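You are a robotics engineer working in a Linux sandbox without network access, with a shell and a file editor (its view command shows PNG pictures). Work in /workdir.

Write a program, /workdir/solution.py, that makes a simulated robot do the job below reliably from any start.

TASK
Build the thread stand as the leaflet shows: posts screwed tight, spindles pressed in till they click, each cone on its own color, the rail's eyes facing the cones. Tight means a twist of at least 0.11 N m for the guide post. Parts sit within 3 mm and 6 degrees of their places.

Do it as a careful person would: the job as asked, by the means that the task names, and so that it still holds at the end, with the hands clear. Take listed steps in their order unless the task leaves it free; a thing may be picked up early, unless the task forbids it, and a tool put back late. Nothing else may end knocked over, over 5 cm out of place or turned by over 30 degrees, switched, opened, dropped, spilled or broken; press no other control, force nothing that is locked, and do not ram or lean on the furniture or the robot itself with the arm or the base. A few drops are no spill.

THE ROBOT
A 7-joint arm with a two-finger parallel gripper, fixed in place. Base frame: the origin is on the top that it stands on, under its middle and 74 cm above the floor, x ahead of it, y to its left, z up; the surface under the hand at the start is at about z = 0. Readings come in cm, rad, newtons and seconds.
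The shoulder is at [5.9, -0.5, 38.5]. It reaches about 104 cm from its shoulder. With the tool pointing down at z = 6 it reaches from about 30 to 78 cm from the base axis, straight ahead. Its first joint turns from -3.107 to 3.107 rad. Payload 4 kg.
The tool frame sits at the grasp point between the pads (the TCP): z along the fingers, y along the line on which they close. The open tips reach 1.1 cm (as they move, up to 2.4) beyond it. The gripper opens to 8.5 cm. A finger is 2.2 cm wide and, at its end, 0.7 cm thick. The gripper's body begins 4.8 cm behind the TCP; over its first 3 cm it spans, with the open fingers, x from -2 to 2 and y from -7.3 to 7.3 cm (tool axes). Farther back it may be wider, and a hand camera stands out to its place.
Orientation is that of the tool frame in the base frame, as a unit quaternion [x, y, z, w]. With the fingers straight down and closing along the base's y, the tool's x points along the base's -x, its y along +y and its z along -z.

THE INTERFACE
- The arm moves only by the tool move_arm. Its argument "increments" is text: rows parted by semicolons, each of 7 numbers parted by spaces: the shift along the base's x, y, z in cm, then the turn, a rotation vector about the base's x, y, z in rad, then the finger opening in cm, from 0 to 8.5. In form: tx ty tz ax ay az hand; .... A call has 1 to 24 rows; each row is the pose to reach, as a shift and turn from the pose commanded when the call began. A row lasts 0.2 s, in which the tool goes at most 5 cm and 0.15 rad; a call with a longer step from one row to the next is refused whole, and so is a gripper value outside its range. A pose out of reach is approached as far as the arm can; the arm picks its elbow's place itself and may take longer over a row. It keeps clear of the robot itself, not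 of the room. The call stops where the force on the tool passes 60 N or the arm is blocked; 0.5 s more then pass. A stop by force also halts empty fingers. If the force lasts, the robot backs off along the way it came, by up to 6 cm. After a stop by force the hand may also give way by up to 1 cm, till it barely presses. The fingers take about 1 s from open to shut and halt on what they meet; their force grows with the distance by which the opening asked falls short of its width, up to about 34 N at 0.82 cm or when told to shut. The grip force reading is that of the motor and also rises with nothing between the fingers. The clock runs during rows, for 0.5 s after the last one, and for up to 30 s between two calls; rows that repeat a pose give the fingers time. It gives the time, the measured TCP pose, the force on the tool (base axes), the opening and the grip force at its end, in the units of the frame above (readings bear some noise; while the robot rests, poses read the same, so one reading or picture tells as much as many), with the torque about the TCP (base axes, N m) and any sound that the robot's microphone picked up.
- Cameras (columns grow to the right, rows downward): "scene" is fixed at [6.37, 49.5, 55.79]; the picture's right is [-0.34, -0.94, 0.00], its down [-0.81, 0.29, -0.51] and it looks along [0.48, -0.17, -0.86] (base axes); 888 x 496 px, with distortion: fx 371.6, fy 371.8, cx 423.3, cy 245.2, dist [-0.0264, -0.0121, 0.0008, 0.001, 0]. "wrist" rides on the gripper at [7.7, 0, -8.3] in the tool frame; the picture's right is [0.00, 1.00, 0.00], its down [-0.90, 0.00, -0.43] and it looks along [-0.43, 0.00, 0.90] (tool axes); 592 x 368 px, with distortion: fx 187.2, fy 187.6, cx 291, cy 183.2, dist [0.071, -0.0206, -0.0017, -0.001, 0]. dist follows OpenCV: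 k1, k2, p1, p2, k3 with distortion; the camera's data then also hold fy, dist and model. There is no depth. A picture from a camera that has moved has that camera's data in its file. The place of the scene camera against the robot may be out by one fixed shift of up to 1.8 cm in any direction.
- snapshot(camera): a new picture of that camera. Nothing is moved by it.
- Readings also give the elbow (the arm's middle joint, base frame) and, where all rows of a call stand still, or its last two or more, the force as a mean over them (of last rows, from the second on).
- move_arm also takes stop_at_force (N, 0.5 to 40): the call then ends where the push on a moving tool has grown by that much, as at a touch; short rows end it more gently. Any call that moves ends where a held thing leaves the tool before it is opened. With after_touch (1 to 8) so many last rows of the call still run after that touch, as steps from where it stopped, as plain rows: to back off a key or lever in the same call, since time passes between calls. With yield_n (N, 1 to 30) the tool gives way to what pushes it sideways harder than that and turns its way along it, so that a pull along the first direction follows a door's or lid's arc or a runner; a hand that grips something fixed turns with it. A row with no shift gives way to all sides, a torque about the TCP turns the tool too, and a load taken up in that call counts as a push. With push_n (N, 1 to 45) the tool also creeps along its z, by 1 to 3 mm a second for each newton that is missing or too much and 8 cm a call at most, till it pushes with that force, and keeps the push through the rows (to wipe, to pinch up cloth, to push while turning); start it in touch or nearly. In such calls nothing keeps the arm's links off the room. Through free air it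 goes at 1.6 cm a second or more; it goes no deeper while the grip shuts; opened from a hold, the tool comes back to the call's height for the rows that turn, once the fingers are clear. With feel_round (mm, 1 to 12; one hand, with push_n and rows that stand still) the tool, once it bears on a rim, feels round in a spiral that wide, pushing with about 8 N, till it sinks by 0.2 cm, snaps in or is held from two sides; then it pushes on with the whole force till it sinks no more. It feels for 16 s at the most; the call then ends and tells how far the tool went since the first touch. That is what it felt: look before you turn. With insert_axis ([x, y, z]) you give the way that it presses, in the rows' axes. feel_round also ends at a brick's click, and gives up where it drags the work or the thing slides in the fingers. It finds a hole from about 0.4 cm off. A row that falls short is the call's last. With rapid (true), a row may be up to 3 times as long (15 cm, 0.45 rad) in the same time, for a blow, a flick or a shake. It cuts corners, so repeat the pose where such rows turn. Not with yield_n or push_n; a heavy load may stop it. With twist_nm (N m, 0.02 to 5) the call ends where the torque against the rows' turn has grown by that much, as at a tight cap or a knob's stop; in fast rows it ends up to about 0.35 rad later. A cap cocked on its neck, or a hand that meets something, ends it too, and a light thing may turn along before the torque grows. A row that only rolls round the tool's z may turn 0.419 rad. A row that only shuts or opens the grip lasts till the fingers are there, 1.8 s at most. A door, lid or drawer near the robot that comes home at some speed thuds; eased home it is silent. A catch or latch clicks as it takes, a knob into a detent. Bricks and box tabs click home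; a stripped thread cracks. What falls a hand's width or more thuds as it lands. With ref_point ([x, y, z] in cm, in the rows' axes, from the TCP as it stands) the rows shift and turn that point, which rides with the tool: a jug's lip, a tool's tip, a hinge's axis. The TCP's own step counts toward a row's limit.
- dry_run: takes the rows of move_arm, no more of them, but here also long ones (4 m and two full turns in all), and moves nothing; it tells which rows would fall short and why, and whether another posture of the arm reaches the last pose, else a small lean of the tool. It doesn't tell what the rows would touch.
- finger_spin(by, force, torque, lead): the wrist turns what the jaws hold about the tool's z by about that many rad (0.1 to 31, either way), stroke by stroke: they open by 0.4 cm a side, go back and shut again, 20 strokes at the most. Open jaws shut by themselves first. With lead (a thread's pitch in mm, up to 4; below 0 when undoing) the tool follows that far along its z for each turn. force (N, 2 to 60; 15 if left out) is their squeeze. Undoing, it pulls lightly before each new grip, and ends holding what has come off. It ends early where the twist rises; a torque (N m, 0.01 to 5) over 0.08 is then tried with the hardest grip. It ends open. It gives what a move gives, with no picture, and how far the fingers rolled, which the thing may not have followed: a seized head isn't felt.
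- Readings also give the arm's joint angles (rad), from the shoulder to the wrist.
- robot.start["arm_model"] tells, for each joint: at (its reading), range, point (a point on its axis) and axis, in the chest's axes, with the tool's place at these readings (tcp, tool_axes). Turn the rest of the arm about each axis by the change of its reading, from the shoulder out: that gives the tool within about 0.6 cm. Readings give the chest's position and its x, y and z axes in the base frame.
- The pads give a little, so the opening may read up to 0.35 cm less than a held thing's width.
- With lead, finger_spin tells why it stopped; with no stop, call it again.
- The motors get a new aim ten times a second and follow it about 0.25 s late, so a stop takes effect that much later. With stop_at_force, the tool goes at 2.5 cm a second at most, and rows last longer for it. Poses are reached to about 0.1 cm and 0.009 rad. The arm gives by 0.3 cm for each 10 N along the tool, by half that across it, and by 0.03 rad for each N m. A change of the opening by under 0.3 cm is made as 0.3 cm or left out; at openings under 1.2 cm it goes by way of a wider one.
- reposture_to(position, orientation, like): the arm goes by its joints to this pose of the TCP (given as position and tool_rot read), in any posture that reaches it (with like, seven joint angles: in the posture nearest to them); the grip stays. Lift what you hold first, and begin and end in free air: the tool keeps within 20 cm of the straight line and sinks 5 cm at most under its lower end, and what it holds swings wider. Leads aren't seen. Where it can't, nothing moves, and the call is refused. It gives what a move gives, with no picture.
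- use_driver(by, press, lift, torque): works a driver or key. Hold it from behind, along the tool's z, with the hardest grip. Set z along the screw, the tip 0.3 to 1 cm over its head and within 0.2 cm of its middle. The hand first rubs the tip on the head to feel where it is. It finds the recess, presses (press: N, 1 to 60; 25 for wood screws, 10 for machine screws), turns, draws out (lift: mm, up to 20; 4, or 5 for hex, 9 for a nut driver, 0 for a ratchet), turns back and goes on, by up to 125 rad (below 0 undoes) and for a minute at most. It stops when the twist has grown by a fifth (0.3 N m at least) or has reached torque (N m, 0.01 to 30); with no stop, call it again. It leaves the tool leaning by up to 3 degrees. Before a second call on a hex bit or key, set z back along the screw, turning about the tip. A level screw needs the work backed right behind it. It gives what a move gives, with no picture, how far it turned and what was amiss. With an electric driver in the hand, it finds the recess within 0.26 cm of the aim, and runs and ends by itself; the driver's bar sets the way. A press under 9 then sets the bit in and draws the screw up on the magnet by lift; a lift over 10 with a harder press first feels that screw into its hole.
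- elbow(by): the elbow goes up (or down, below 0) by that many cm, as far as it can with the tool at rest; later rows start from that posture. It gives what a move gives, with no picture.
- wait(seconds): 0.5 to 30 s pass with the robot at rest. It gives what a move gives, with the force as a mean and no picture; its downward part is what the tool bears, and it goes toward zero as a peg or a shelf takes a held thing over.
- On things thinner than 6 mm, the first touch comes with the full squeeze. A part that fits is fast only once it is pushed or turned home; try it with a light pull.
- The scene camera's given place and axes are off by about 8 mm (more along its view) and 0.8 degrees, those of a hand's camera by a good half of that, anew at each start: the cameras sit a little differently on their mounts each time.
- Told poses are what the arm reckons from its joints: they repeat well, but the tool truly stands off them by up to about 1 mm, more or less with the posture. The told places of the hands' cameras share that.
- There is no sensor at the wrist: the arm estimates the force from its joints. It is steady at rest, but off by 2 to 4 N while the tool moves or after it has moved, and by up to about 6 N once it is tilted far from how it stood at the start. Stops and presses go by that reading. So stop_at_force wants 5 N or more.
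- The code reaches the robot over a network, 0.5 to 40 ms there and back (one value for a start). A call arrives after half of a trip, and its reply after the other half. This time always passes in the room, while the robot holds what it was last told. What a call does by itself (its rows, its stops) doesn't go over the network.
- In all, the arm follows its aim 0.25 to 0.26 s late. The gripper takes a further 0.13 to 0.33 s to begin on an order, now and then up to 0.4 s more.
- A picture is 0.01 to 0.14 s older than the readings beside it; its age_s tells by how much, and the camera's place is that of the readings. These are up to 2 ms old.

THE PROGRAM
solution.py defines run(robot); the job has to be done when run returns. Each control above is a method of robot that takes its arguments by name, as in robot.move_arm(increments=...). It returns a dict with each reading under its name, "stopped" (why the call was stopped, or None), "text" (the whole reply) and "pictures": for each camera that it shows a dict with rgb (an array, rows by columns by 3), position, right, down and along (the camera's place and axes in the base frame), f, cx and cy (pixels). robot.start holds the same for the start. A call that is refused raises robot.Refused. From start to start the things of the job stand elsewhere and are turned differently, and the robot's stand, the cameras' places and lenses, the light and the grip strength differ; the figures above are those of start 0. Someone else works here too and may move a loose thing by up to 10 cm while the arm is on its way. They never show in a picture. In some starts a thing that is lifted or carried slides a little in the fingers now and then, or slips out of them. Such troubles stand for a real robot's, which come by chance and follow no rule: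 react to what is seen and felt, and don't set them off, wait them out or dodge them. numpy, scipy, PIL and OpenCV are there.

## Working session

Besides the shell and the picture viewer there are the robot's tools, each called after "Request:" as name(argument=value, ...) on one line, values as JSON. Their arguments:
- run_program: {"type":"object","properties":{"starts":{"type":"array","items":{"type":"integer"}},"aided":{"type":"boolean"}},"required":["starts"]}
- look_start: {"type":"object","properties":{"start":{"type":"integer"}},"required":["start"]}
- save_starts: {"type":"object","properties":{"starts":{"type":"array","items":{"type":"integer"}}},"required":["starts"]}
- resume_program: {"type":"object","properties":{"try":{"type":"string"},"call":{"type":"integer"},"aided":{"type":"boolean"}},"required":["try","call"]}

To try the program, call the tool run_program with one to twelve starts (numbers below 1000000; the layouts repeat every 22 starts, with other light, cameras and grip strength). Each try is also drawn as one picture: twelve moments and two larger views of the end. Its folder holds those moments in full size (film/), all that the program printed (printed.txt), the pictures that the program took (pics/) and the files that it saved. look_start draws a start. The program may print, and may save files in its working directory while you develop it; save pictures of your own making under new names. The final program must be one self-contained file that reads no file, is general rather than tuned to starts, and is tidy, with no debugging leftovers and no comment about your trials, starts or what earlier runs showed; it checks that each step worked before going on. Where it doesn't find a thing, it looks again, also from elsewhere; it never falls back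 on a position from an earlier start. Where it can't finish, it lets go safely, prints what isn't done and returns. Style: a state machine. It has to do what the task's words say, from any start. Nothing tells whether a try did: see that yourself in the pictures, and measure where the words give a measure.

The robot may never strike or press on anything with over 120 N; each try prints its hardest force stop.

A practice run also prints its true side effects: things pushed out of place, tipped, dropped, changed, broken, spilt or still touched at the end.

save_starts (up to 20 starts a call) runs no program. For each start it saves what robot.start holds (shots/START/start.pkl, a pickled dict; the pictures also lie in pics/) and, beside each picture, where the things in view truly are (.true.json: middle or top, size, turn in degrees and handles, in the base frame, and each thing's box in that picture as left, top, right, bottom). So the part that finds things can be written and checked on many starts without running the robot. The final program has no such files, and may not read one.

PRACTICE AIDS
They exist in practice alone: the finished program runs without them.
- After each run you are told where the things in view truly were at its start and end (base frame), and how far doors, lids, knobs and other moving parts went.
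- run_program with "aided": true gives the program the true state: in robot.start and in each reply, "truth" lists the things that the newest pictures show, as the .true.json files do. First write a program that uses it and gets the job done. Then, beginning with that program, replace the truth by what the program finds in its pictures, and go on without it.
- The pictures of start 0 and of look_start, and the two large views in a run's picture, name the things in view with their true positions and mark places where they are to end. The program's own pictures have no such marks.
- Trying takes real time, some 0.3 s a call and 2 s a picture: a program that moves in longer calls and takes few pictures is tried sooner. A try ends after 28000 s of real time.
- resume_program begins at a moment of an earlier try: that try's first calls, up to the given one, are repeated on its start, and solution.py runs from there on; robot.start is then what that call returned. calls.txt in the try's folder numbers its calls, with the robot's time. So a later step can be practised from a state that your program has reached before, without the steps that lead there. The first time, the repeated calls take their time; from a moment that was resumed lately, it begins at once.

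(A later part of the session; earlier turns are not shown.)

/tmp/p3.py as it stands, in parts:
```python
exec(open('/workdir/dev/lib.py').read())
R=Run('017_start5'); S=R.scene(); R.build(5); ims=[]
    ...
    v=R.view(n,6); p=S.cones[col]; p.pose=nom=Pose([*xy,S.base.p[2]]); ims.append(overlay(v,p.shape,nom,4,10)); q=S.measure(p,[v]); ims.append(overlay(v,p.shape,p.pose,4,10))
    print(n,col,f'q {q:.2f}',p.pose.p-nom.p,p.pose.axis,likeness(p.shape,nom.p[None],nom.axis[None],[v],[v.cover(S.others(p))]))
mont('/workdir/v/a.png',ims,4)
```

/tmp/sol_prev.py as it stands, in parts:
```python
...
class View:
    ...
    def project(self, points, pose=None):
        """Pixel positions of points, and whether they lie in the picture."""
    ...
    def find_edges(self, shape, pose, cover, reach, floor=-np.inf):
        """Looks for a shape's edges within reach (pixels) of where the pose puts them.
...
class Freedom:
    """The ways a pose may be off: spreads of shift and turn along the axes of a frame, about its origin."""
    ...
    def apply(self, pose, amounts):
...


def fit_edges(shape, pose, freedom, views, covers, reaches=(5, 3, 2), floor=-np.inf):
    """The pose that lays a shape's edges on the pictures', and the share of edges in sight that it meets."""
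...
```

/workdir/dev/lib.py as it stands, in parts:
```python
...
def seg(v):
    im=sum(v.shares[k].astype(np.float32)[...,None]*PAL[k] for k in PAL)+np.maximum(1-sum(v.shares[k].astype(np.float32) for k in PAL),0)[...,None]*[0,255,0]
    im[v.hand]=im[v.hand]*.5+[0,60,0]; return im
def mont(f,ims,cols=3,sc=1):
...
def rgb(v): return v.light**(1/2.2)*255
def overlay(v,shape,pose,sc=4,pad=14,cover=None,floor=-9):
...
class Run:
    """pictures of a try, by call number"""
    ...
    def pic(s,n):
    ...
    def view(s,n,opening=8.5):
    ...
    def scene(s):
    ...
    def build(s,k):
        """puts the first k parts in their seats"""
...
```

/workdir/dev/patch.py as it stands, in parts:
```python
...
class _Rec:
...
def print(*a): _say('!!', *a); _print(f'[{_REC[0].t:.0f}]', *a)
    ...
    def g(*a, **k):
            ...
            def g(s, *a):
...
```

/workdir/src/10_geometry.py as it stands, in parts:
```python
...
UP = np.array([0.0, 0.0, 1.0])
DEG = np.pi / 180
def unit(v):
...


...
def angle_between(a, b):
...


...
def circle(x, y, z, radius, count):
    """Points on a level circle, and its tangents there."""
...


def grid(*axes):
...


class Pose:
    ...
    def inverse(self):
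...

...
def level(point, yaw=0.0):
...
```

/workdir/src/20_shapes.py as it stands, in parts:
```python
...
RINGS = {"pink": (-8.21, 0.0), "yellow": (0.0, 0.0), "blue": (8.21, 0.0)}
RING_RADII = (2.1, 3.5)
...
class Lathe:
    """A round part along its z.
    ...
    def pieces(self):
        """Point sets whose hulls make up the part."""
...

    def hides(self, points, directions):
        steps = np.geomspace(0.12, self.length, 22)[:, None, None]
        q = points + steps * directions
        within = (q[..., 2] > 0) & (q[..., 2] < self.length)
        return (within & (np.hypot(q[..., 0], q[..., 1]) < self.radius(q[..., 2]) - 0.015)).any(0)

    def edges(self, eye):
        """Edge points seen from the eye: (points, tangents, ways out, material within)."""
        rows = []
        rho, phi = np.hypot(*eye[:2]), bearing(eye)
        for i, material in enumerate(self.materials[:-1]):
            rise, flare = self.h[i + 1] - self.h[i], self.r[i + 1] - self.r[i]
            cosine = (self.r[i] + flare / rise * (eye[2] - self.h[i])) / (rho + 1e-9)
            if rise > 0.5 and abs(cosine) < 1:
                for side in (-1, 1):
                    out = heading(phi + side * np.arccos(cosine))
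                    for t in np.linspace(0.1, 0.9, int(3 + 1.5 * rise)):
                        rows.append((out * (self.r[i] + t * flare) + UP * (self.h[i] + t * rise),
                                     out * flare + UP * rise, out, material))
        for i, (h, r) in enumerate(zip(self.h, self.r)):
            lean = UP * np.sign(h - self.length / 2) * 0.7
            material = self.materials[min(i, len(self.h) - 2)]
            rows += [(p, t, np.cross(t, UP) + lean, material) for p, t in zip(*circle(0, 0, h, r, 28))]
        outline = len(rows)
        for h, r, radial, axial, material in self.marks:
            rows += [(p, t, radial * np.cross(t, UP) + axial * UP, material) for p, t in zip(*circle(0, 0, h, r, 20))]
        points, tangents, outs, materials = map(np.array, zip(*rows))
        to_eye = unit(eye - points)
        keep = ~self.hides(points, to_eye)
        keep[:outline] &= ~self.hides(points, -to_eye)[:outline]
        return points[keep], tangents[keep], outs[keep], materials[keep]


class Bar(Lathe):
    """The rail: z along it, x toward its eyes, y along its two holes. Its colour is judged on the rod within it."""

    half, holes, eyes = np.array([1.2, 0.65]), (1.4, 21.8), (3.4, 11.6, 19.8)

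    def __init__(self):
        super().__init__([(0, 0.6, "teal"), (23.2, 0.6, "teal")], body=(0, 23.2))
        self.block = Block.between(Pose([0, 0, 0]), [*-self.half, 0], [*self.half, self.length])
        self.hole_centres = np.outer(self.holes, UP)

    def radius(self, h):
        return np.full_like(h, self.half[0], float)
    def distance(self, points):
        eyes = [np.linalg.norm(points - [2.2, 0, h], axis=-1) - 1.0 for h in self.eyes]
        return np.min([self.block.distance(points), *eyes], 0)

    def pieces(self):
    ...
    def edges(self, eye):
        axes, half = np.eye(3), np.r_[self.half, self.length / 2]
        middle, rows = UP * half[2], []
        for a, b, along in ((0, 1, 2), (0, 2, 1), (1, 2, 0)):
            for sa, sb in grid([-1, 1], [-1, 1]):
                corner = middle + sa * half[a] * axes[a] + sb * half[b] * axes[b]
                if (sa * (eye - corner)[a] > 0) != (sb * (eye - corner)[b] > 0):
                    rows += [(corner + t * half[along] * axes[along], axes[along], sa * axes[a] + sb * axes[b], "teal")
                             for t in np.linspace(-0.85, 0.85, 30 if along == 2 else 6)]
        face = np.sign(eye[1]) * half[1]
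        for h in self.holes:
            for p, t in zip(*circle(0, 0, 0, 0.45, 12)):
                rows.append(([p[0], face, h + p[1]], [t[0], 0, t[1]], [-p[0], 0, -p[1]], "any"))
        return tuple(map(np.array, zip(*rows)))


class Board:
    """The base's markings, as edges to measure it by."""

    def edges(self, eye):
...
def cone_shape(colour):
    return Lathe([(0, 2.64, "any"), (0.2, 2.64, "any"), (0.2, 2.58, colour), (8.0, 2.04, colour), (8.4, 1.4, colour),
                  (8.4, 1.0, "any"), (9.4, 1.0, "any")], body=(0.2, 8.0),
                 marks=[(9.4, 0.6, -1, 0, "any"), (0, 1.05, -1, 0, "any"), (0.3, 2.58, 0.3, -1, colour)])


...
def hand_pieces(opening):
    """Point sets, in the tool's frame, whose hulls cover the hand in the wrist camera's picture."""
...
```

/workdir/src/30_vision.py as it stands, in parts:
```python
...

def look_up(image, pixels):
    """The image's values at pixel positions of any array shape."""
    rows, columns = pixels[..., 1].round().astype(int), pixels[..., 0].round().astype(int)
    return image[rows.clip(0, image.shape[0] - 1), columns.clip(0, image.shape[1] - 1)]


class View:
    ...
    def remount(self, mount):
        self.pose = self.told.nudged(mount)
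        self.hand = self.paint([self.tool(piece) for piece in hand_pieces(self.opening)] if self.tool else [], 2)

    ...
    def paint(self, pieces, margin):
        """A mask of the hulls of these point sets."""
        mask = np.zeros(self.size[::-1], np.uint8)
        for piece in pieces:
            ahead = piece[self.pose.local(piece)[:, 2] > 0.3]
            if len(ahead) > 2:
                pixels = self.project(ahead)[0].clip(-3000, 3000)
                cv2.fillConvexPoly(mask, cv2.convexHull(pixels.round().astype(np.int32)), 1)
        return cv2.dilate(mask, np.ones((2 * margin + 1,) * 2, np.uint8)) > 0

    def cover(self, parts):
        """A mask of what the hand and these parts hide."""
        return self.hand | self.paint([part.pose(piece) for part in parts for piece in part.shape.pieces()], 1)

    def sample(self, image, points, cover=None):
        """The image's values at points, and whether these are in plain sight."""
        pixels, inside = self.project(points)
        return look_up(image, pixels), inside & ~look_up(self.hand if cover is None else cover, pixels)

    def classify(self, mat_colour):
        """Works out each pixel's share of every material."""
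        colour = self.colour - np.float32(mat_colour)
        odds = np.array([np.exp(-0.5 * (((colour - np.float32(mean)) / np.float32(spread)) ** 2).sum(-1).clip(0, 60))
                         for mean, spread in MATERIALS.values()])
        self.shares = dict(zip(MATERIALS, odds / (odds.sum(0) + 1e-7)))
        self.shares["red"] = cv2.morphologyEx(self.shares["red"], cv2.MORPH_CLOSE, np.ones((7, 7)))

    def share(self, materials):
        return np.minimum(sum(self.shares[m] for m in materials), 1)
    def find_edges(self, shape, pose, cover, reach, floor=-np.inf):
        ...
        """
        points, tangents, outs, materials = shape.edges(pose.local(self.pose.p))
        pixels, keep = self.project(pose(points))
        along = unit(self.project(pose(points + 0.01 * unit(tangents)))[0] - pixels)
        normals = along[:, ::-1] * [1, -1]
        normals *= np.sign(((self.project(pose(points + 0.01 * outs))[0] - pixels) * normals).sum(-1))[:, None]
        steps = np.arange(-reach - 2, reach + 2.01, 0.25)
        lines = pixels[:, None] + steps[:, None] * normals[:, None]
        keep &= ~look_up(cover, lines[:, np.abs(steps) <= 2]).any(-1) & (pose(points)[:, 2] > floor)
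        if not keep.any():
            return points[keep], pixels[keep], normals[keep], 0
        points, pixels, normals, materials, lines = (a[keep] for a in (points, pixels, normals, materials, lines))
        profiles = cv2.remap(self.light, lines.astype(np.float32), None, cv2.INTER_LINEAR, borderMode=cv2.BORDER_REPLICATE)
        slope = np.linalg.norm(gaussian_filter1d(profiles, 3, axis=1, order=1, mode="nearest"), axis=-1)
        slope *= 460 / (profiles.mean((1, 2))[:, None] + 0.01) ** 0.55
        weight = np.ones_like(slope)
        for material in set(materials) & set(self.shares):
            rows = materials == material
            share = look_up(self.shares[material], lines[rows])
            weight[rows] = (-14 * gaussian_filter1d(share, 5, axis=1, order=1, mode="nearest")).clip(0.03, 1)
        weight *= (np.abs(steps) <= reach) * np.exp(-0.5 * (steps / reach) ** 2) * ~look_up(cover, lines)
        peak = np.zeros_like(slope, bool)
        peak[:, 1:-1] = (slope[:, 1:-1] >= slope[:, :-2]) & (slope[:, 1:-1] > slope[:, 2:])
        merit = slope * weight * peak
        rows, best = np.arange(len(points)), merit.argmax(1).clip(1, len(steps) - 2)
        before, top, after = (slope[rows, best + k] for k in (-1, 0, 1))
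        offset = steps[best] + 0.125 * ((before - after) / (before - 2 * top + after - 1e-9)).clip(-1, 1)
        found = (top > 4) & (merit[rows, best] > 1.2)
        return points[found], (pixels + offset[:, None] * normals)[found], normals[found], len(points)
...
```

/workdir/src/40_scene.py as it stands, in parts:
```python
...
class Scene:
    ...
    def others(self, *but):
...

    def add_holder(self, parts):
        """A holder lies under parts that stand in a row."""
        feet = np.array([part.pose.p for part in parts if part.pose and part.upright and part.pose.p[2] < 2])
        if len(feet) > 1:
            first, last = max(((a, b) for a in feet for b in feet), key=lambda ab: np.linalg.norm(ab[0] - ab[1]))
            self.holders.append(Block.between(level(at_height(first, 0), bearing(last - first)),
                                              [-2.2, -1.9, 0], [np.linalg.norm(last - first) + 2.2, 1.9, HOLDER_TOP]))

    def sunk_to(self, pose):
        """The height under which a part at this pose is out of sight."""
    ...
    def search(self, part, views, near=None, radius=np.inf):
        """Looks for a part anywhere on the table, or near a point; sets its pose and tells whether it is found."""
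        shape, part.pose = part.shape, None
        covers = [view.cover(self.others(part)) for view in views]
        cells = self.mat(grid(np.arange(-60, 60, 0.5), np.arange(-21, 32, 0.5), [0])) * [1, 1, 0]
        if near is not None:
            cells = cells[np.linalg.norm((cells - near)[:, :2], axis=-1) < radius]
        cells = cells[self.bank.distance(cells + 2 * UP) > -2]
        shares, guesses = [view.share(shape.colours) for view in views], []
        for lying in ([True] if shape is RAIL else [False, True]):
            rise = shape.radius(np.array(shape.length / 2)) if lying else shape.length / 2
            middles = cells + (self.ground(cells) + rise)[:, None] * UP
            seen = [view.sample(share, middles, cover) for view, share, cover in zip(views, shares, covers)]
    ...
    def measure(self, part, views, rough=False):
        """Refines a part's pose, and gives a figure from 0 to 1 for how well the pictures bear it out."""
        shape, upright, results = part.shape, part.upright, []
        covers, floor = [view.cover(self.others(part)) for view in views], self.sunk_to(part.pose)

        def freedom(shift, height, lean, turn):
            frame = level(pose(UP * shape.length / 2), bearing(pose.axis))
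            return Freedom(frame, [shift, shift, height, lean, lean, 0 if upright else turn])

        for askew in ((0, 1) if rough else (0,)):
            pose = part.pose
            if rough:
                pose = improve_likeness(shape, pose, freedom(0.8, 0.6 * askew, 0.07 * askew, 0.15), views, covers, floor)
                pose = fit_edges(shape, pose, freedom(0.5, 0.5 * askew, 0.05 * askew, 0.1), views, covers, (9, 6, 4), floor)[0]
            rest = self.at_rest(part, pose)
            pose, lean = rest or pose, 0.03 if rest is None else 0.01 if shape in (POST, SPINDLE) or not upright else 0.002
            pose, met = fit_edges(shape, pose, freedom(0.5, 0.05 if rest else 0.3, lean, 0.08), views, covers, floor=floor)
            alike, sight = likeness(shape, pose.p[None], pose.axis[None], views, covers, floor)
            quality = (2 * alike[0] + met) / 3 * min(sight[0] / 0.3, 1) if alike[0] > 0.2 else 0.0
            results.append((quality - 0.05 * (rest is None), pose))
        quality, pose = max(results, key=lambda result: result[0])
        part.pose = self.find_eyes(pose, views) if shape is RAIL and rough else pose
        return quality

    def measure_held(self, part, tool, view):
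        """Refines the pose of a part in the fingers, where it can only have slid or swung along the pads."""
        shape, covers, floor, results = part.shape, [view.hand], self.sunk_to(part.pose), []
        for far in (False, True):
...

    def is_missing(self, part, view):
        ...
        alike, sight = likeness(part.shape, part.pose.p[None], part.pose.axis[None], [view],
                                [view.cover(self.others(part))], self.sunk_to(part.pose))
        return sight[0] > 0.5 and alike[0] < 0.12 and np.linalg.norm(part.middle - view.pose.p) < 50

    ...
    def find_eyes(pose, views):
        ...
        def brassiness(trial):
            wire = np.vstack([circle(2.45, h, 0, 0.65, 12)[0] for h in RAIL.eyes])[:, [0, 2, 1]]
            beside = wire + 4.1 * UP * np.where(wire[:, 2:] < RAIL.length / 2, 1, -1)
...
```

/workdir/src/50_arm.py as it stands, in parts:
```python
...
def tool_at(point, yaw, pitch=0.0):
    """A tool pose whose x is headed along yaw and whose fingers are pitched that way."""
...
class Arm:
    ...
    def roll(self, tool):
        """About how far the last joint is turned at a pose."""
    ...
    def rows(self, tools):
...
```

View /workdir/v/a.png

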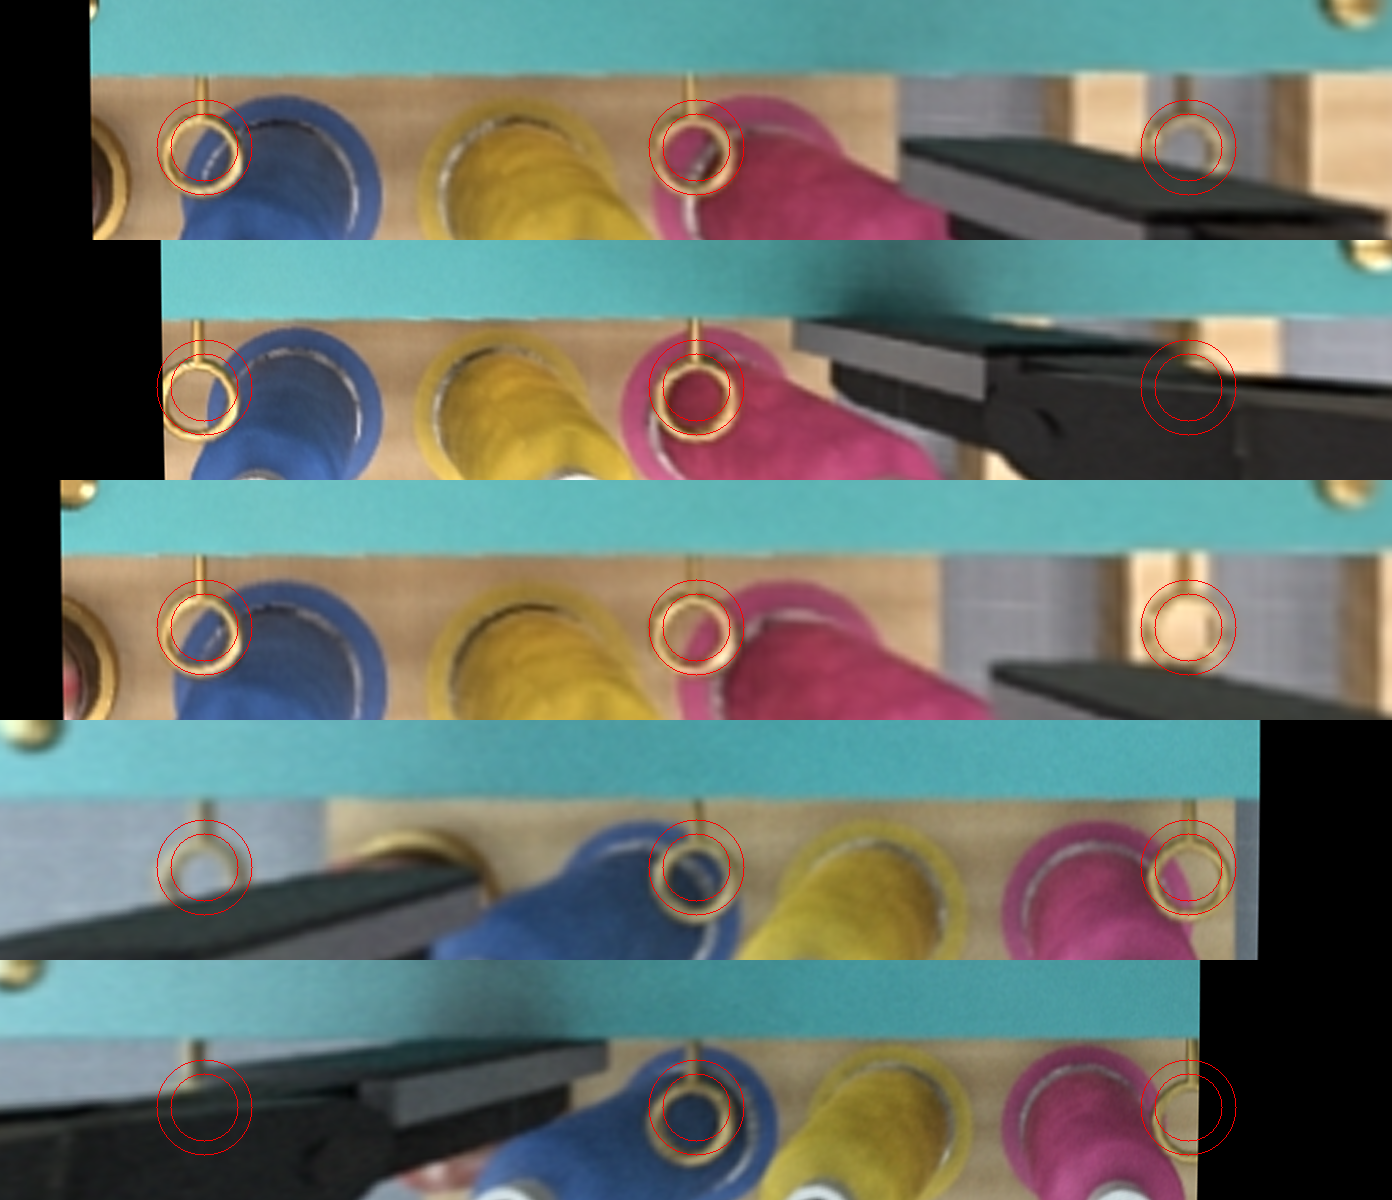

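```bash
cd /workdir && export OMP_NUM_THREADS=1; cp -r src /tmp/src_017; python3 - <<'E'
def sub(f,*pairs):
    s=open(f).read()
    for a,b in zip(pairs[::2],pairs[1::2]):
        assert s.count(a)==1,(f,a,s.count(a)); s=s.replace(a,b)
    open(f,'w').write(s)
sub('src/20_shapes.py',
'''    def hides(self, points, directions):
        steps = np.geomspace(0.12, self.length, 22)[:, None, None]
''','''    def hides(self, points, directions, most=None):
        steps = np.geomspace(0.12, most or self.length, 22)[:, None, None]
''',
'''        for h, r, radial, axial, material in self.marks:
            rows += [(p, t, radial * np.cross(t, UP) + axial * UP, material) for p, t in zip(*circle(0, 0, h, r, 20))]
''','''        for h, r, radial, axial, material in self.marks:
            rows += [(p, t, radial * np.cross(t, UP) + axial * UP, material) for p, t in zip(*circle(0, 0, h, r, 20))
                     if (h, material) != (self.h[-1].round(1), "vivid") or (eye - p) @ np.cross(t, UP) < 1]
''',
'''    def hides(self, points, directions, most=None):
        steps = np.geomspace(0.12, most or self.length, 22)[:, None, None]
''','''    def hides(self, points, directions):
        steps = np.geomspace(0.12, self.length, 22)[:, None, None]
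''',
'''marks=[(9.4, 0.6, -1, 0, "any"), (0, 1.05, -1, 0, "any"), (0.3, 2.58, 0.3, -1, colour)])''',
'''marks=[(9.4, 0.68, -1, 0, "light"), (9.4, 1.0, -1, 0, "vivid"), (8.42, 1.0, -1, 1, "vivid"),
                        (0, 1.05, -1, 0, "light"), (0.3, 2.58, 0.3, -1, "vivid")])''',
'''                rows.append(([p[0], face, h + p[1]], [t[0], 0, t[1]], [-p[0], 0, -p[1]], "any"))
''','''                rows.append(([p[0], face, h + p[1]], [t[0], 0, t[1]], [-p[0], 0, -p[1]], "any"))
        for h, radius in grid(self.eyes, [0.48, 0.72]):
            if np.linalg.norm(eye - [2.6, 0, h]) < 16:
                for p, t in zip(*circle(0, 0, 0, radius, 14)):
                    out = np.sign(radius - 0.6) * np.array([p[0], 0, p[1]])
                    rows.append(([2.6 + p[0], 0, h + p[1]], [t[0], 0, t[1]], out, "warm"))
''',
"(3.4, 11.6, 19.8)","(3.39, 11.6, 19.81)","[2.2, 0, h], axis=-1) - 1.0","[2.3, 0, h], axis=-1) - 1.0")
sub('src/30_vision.py',
'''

def look_up(image''','''CAMOUFLAGED, HIDDEN = 1, 2  # in a cover: pixels that show a part's colour anyway; pixels with something in the way


def look_up(image''',
'''        self.hand = self.paint([self.tool(piece) for piece in hand_pieces(self.opening)] if self.tool else [], 2)''',
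'''        self.hand = HIDDEN * self.paint([self.tool(piece) for piece in hand_pieces(self.opening)] if self.tool else [], 2)''',
'''np.ones((2 * margin + 1,) * 2, np.uint8)) > 0''','''np.ones((2 * margin + 1,) * 2, np.uint8))''',
'''    def cover(self, parts):
        """A mask of what the hand and these parts hide."""
        return self.hand | self.paint([part.pose(piece) for part in parts for piece in part.shape.pieces()], 1)
''','''    def cover(self, parts, camouflage=()):
        """A mask of what the hand and these parts hide, and of some camouflaged patches."""
        hidden = HIDDEN * self.paint([part.pose(piece) for part in parts for piece in part.shape.pieces()], 1)
        return np.max([self.hand, hidden, CAMOUFLAGED * self.paint(camouflage, 2)], 0)
''',
"inside & ~look_up(self.hand if cover is None else cover, pixels)","inside & (look_up(self.hand if cover is None else cover, pixels) == 0)",
'''np.ones((7, 7)))
''','''np.ones((7, 7)))
        self.shares.update(vivid=self.share(RINGS), light=1.5 * colour[..., 2], warm=2 * (colour[..., 0] - colour[..., 1]))
''',
'''        keep &= ~look_up(cover, lines[:, np.abs(steps) <= 2]).any(-1) & (pose(points)[:, 2] > floor)
''','''        free = look_up(cover, lines) < np.where(np.isin(materials, list(RINGS)), CAMOUFLAGED, HIDDEN)[:, None]
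        keep &= free[:, np.abs(steps) <= 2].all(-1) & (pose(points)[:, 2] > floor)
''',
"points, pixels, normals, materials, lines = (a[keep] for a in (points, pixels, normals, materials, lines))",
"points, pixels, normals, materials, lines, free = (a[keep] for a in (points, pixels, normals, materials, lines, free))",
"* np.exp(-0.5 * (steps / reach) ** 2) * ~look_up(cover, lines)","* np.exp(-0.5 * (steps / reach) ** 2) * free")
sub('src/40_scene.py',
'''    def add_holder(self''','''    def covers(self, part, views):
        """For each view, where other things hide a part, and where the ring of its colour camouflages it."""
        patches = []
        for colour in set(part.shape.colours) & set(RINGS):
            inner, outer = (self.base(circle(*RINGS[colour], 0, radius, 20)[0]) for radius in RING_RADII)
            patches = np.stack([inner, outer, np.roll(inner, 1, 0), np.roll(outer, 1, 0)], 1)
        return [view.cover(self.others(part), patches) for view in views]

    def add_holder(self''',
'''        covers = [view.cover(self.others(part)) for view in views]
        cells''','''        covers = self.covers(part, views)
        cells''',
"covers, floor = [view.cover(self.others(part)) for view in views], self.sunk_to(part.pose)","covers, floor = self.covers(part, views), self.sunk_to(part.pose)",
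"part.shape, [view.hand], self.sunk_to(part.pose), []","part.shape, self.covers(part, [view], []), self.sunk_to(part.pose), []",
'''    def covers(self, part, views):''','''    def covers(self, part, views, others=None):''',
"return [view.cover(self.others(part), patches) for view in views]","return [view.cover(self.others(part) if others is None else others, patches) for view in views]",
"[view.cover(self.others(part))], self.sunk_to(part.pose))","self.covers(part, [view]), self.sunk_to(part.pose))",
"circle(2.45, h, 0, 0.65, 12)","circle(2.6, h, 0, 0.6, 12)")
sub('dev/lib.py',"im[v.hand]=im[v.hand]*.5","im[v.hand>0]=im[v.hand>0]*.5")
E
sed -i 's/held(154,.pink.,36)/held(154,"pink",28)/; s/\[v.cover(S.others(p))\]/S.covers(p,[v])/; s/overlay(v,p.shape,\([a-z.]*\),\([34]\),10)/overlay(v,p.shape,\1,\2,10,S.covers(p,[v],[])[0])/g' /tmp/p3.py; python3 /tmp/p3.py
```

```text
154 pink tilt 28.1 q 0.47 [0.246 0.114 0.673] [-0.052  5.11  -0.027]
214 pink tilt 0.4 q 0.43 [-0.971 -0.182 -0.406] [ 0.185 -1.956  0.032]
231 yellow tilt 0.4 q 0.56 [-0.209  0.073  0.063] [-0.102  2.49  -0.002]
182 pink q 0.24 [ 0.168  0.072 -0.025] [0. 0. 1.] (array([0.442]), array([0.115]))
220 pink q 0.50 [ 0.144  0.014 -0.01 ] [0. 0. 1.] (array([0.555]), array([0.364]))
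237 yellow q 0.40 [ 0.055  0.024 -0.021] [ 0. -0.  1.] (array([0.5]), array([0.272]))
242 yellow q 0.00 [ 0.086 -0.024 -0.005] [ 0. -0.  1.] (array([0.511]), array([0.112]))
```

View /workdir/v/a.png

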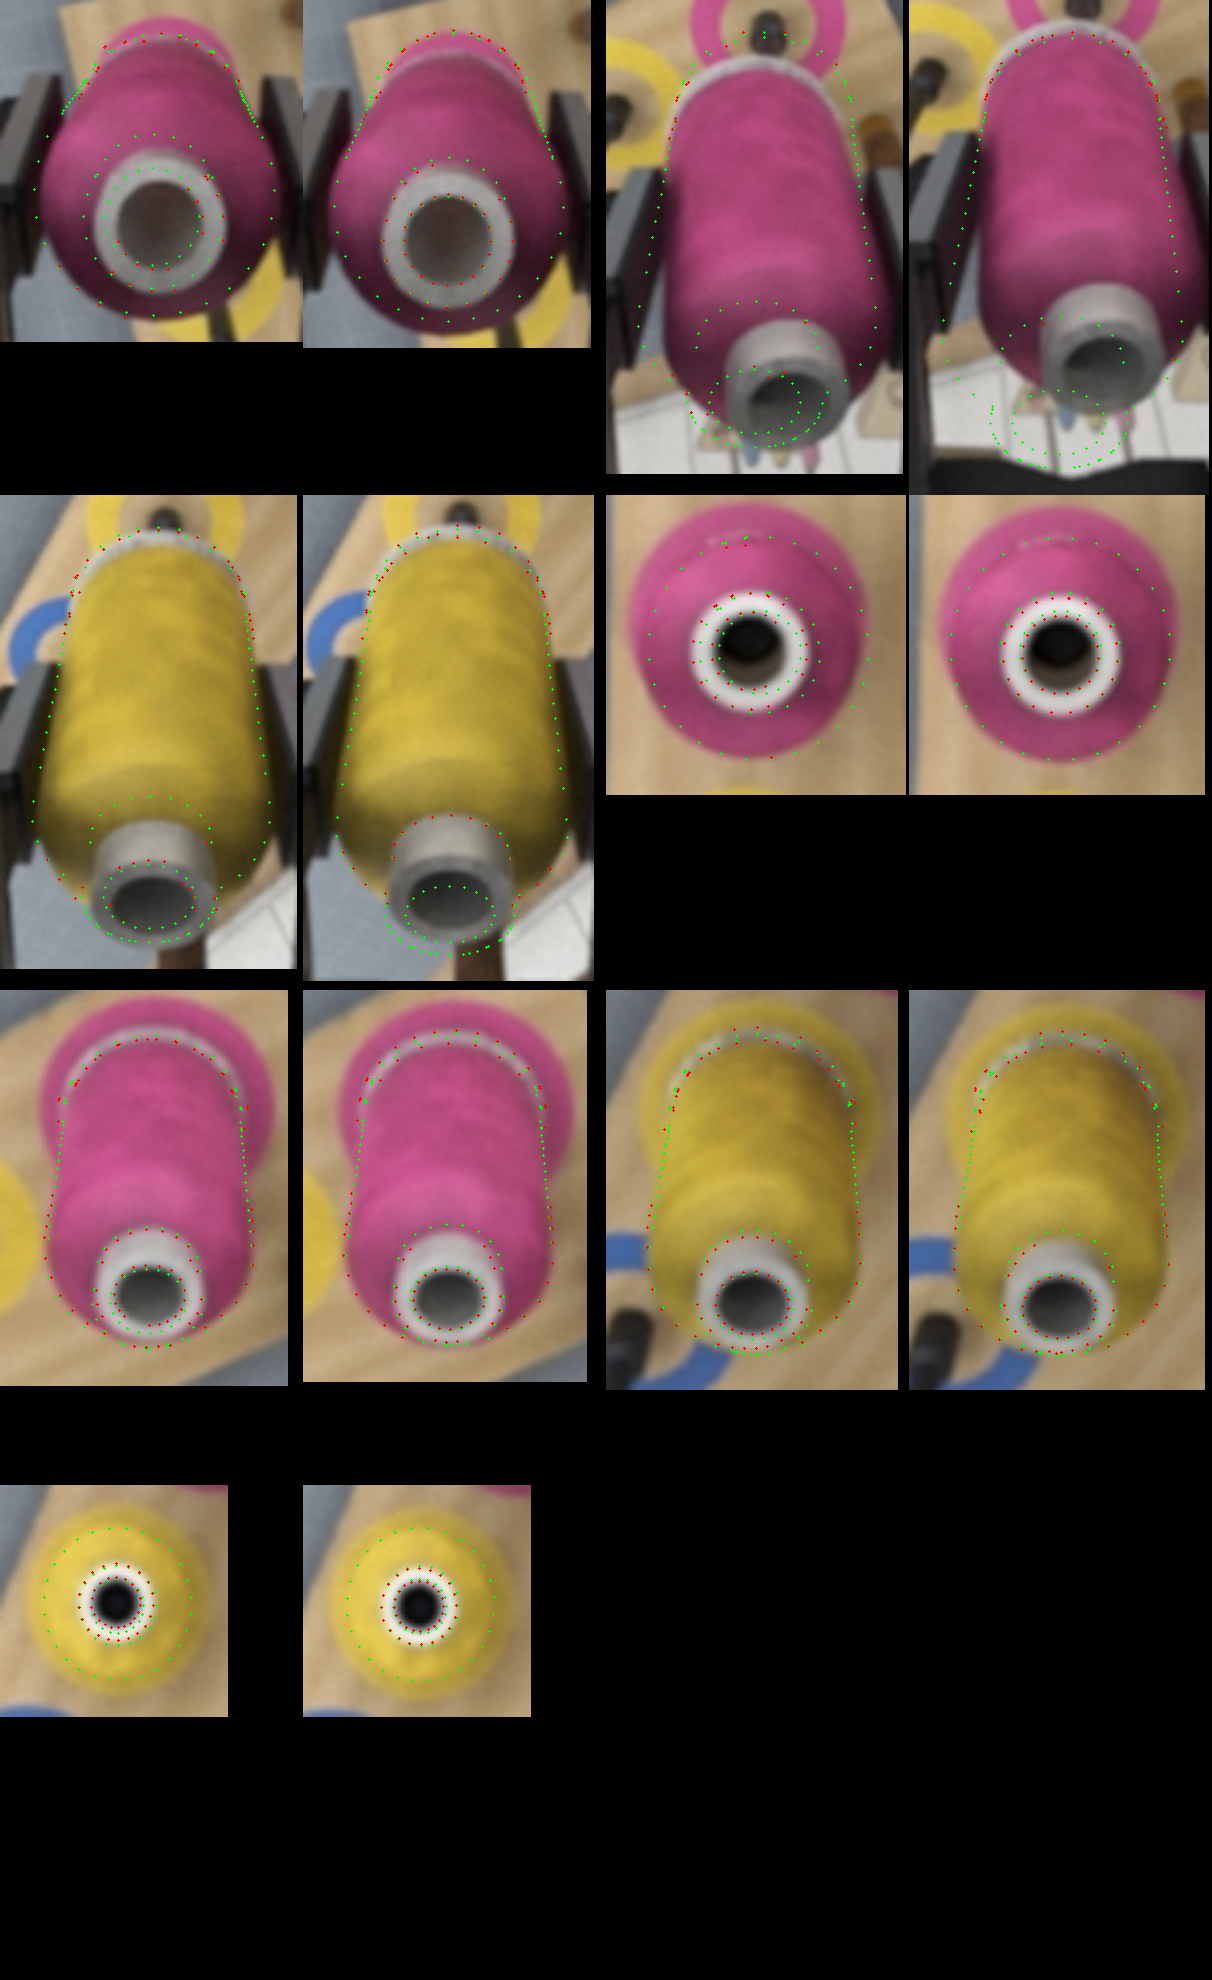

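```bash
cd /workdir && export OMP_NUM_THREADS=1; cat > /tmp/p6.py <<'E'
exec(open('/workdir/dev/lib.py').read())
R=Run('017_start1'); S=R.scene(); R.build(5); p=S.cones['pink']; ims=[]
for ns,ws in (([145,149,153],[8.5,8.5,6.3]),([170,174,179],[8.5,8.5,6.3]),([201,205,209],[8.5,8.5,6.3])):
    vs=[R.view(n,w) for n,w in zip(ns,ws)]; S.search(p,vs,vs[0].pose([0,0,24]),20); print(S.measure(p,vs),p.pose.p,p.pose.axis)
    for v in vs[1:]:
        a=p.pose.axis; across=unit(np.cross(a,v.pose.p-p.middle)); xs=np.arange(-3.2,3.2,1/45); zs=np.arange(-1.2,10.5,1/45); g=grid(zs,xs)
        px,ok=v.project(p.pose.p+g[:,:1]*a+g[:,1:]*across); im=cv2.remap(rgb(v).astype(np.float32),px.reshape(len(zs),len(xs),2).astype(np.float32),None,cv2.INTER_CUBIC).clip(0,255).astype(np.uint8)
        for sd in (-1,1): cv2.polylines(im,[np.c_[(sd*p.shape.r+3.2)*45,(p.shape.h+1.2)*45].astype(int)],False,(0,255,0),1)
        ims.append(im[::-1]); print(angle_between(a,v.pose.p-p.middle)/DEG,np.linalg.norm(v.pose.p-p.middle))
for n in (188,192,246): ims.append(cv2.resize(R.pic(n)['rgb'][120:310,245:345],None,fx=2.8,fy=2.77,interpolation=cv2.INTER_CUBIC))
mont('/workdir/v/a.png',ims,5)
E
python3 /tmp/p6.py
```

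```text
0.8236203058952869 [ 4.982 73.643  2.62 ] [-0.696  0.713 -0.08 ]
104.13502364346981 24.813123114822588
83.28727780427383 19.29163201846165
0.7896928150162014 [18.108 67.091  3.929] [ 0.864 -0.497 -0.077]
70.39197258126318 24.775409857848906
71.61054972731287 19.7111736138829
0.8313460161943853 [21.91  69.852  3.898] [ 0.002 -0.997 -0.076]
70.6614827324852 24.795645570465656
71.76103711415635 19.68005731521639
```

View /workdir/v/a.png

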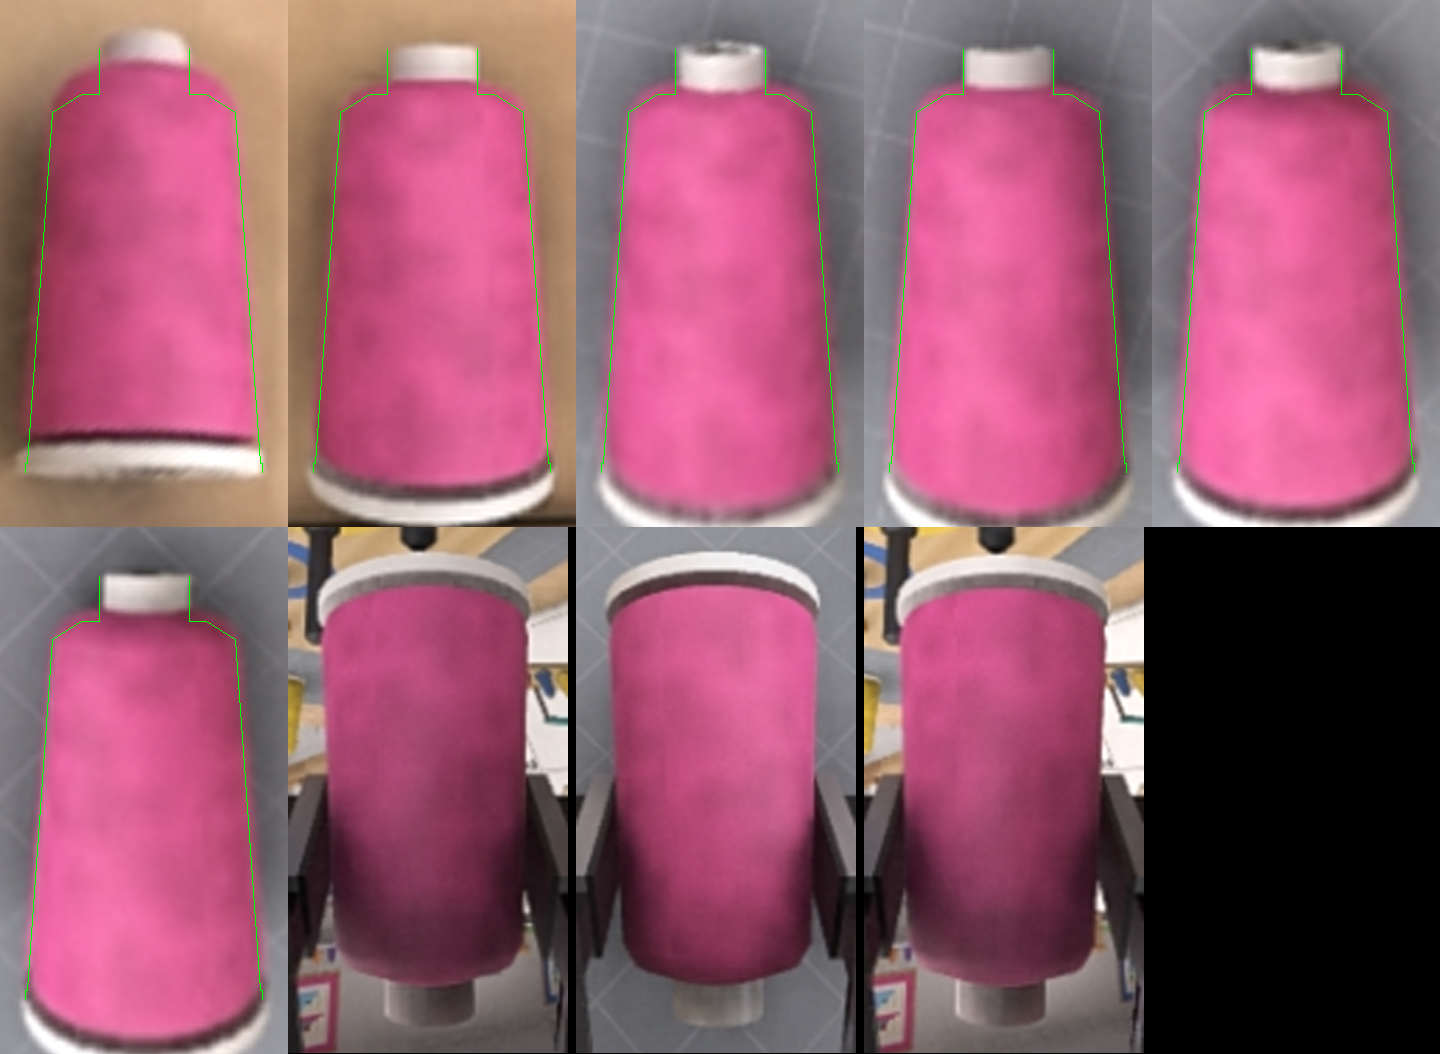

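```bash
cd /workdir && export OMP_NUM_THREADS=1; cat > /tmp/p7.py <<'E'
exec(open('/workdir/dev/lib.py').read())
th=np.array([2.7,.3, .55,2.55, 2.12,7.8, 1.75,8.4, 8.6,1.0,.68])
names='Rf hf  h0 r0  r1 h1  r2 h2  h3 rt rb'.split()
def shape(t,c):
    Rf,hf,h0,r0,r1,h1,r2,h2,h3,rt,rb=t
    return Lathe([(0,Rf,'any'),(hf,Rf,'any'),(hf,r0-.2,'any'),(h0,r0,c),(h1,r1,c),(h2,r2,c),(h3,rt,'any'),(9.4,rt,'any')],body=(h0,8.0),
      marks=[(9.4,rb,-1,0,'light'),(9.4,rt,-1,0,'vivid'),(h3+.02,rt,-1,1,'vivid'),(0,1.05,-1,0,'light'),(h0,r0,.3,-1,'vivid')])
def deriv(t,pts):
    Rf,hf,h0,r0,r1,h1,r2,h2,h3,rt,rb=t; D=np.zeros((len(pts),3,len(t)))
    for i,p in enumerate(pts):
        r=np.hypot(*p[:2]); e=p*[1,1,0]/r; h=p[2]
        if h<hf+.01:
            if r>2.6: D[i,:,0]=e; D[i,2,1]=h/hf
        elif h<h1+.01: w=(h-h0)/(h1-h0); D[i,:,3]=e*(1-w); D[i,:,4]=e*w; D[i,2,2]=1-w; D[i,2,5]=w
        elif h<h2+.01: w=(h-h1)/(h2-h1); D[i,:,4]=e*(1-w); D[i,:,6]=e*w; D[i,2,5]=1-w; D[i,2,7]=w
        elif r<rb+.02: D[i,:,10]=e
        else: D[i,:,9]=e; D[i,2,8]=(9.4-h)/(9.4-h3)
    return D
sets=[]
def add(R,col,ns,ws,pose=None,kind='rest'):
    S=R.S; p=S.cones[col]; p.shape=shape(th,col); vs=[R.view(n,w) for n,w in zip(ns,ws)]
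    if kind=='held':
        v=vs[0]; p.pose=v.tool@tool_at(6.3*UP,0,pose*DEG).inverse(); S.measure_held(p,v.tool,v); sp=[.3,.05,.3,.02,.05,0]; fr=v.tool; cov=S.covers(p,vs,[])
    else:
        if kind=='search': S.search(p,vs,vs[0].pose([0,0,24]),20)
        if pose: p.pose=Pose([*pose,S.base.p[2]])
        S.measure(p,vs); fr=level(p.middle); sp=[.3,.3,.03,.002,.002,0] if p.upright else [.3,.3,.1,.02,.02,.05]; cov=S.covers(p,vs)
    sets.append([col,vs,cov,p.pose,Freedom(fr,sp),ns])
R=Run('017_start1'); R.scene(); R.build(5)
for ns in ([145,149,153],[170,174,179],[201,205,209]): add(R,'pink',ns,[8.5,8.5,6.3],kind='search')
add(R,'pink',[192],[4.5],-42,'held'); add(R,'pink',[221],[4.5],-42,'held'); add(R,'yellow',[201,205,209,238,257],[8.5,8.5,6.3,6.3,6.3]); add(R,'blue',[170,174,179,192,209,276],[8.5,8.5,6.3,4.5,6.3,6.3])
R=Run('017_start5'); R.scene(); R.build(5)
add(R,'pink',[146],[6.3]); add(R,'yellow',[224],[6.3]); add(R,'yellow',[231],[4.5],0,'held'); add(R,'pink',[220,231,237,242],[5.8,4.5,5.8,8.5],(50.25,36.75)); add(R,'yellow',[237,242,246],[5.8,8.5,8.5],(44.65,42.5))
R=Run('017_start2'); R.scene(); R.build(5)
add(R,'pink',[144,153,157,161],[6.3,8.5,8.5,6.3]); add(R,'pink',[168],[4.5],0,'held'); add(R,'pink',[174,185,193,196],[5.8,4.5,4.5,5.8],(58.05,29.75)); add(R,'blue',[144,161,178],[6.3]*3)
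for it in range(6):
    A=[];b=[];ims=[]
    for k,st in enumerate(sets):
        col,vs,cov,pose,fr,ns=st; sh=shape(th,col); pose,met=fit_edges(sh,pose,fr,vs,cov,(5,3,2)); st[3]=pose
        for v,c in zip(vs,cov):
            pts,px,nr,_=v.find_edges(sh,pose,c,3)
            if len(pts)<5: continue
            f=lambda P:((v.project(P)[0]-px)*nr).sum(-1); m=f(pose(pts)); D=deriv(th,pts); J=np.zeros((len(pts),len(th)+6*len(sets)))
            for j in range(len(th)): J[:,j]=(f(pose(pts+.01*D[:,:,j]))-m)/.01
            for j in range(6): J[:,len(th)+6*k+j]=(f(fr.apply(pose,.01*np.eye(6)[j])(pts))-m)/.01
            w=1/np.sqrt(1+(m/.6)**2); A.append(J*w[:,None]); b.append(m*w)
        if it==5: print(ns,col,f'{met:.2f}',end='; '); ims.append(overlay(vs[-1],sh,pose,3,8,cov[-1]))
    A=np.vstack(A); b=np.concatenate(b); x=np.linalg.solve(A.T@A+np.diag([20]*len(th)+[.3]*6*len(sets)),-A.T@b); th=th+x[:len(th)]; print(dict(zip(names,np.round(th,2).tolist())),np.sqrt((b**2).mean()))
mont('/workdir/v/a.png',ims,6)
E
python3 /tmp/p7.py
```

```text
{'Rf': 2.69, 'hf': 0.31, 'h0': 0.61, 'r0': 2.56, 'r1': 2.09, 'h1': 7.88, 'r2': 1.77, 'h2': 8.4, 'h3': 8.67, 'rt': 0.96, 'rb': 0.65} 0.39147162173631234
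{'Rf': 2.69, 'hf': 0.3, 'h0': 0.69, 'r0': 2.57, 'r1': 2.07, 'h1': 7.92, 'r2': 1.79, 'h2': 8.4, 'h3': 8.68, 'rt': 0.95, 'rb': 0.64} 0.338295278805828
{'Rf': 2.68, 'hf': 0.3, 'h0': 0.73, 'r0': 2.58, 'r1': 2.06, 'h1': 7.94, 'r2': 1.8, 'h2': 8.39, 'h3': 8.68, 'rt': 0.95, 'rb': 0.64} 0.31992842485690304
{'Rf': 2.68, 'hf': 0.3, 'h0': 0.75, 'r0': 2.58, 'r1': 2.06, 'h1': 7.95, 'r2': 1.8, 'h2': 8.39, 'h3': 8.69, 'rt': 0.95, 'rb': 0.64} 0.3141285484333239
{'Rf': 2.68, 'hf': 0.3, 'h0': 0.75, 'r0': 2.58, 'r1': 2.06, 'h1': 7.95, 'r2': 1.8, 'h2': 8.39, 'h3': 8.69, 'rt': 0.95, 'rb': 0.64} 0.3127608659388464
[145, 149, 153] pink 0.79; [170, 174, 179] pink 0.81; [201, 205, 209] pink 0.85; [192] pink 0.91; [221] pink 0.87; [201, 205, 209, 238, 257] yellow 0.95; [170, 174, 179, 192, 209, 276] blue 0.86; [146] pink 0.97; [224] yellow 0.86; [231] yellow 0.86; [220, 231, 237, 242] pink 0.81; [237, 242, 246] yellow 0.75; [144, 153, 157, 161] pink 0.29; [168] pink 0.83; [174, 185, 193, 196] pink 0.85; [144, 161, 178] blue 0.80; {'Rf': 2.68, 'hf': 0.3, 'h0': 0.76, 'r0': 2.58, 'r1': 2.05, 'h1': 7.96, 'r2': 1.8, 'h2': 8.39, 'h3': 8.69, 'rt': 0.95, 'rb': 0.64} 0.3127085494161165
```

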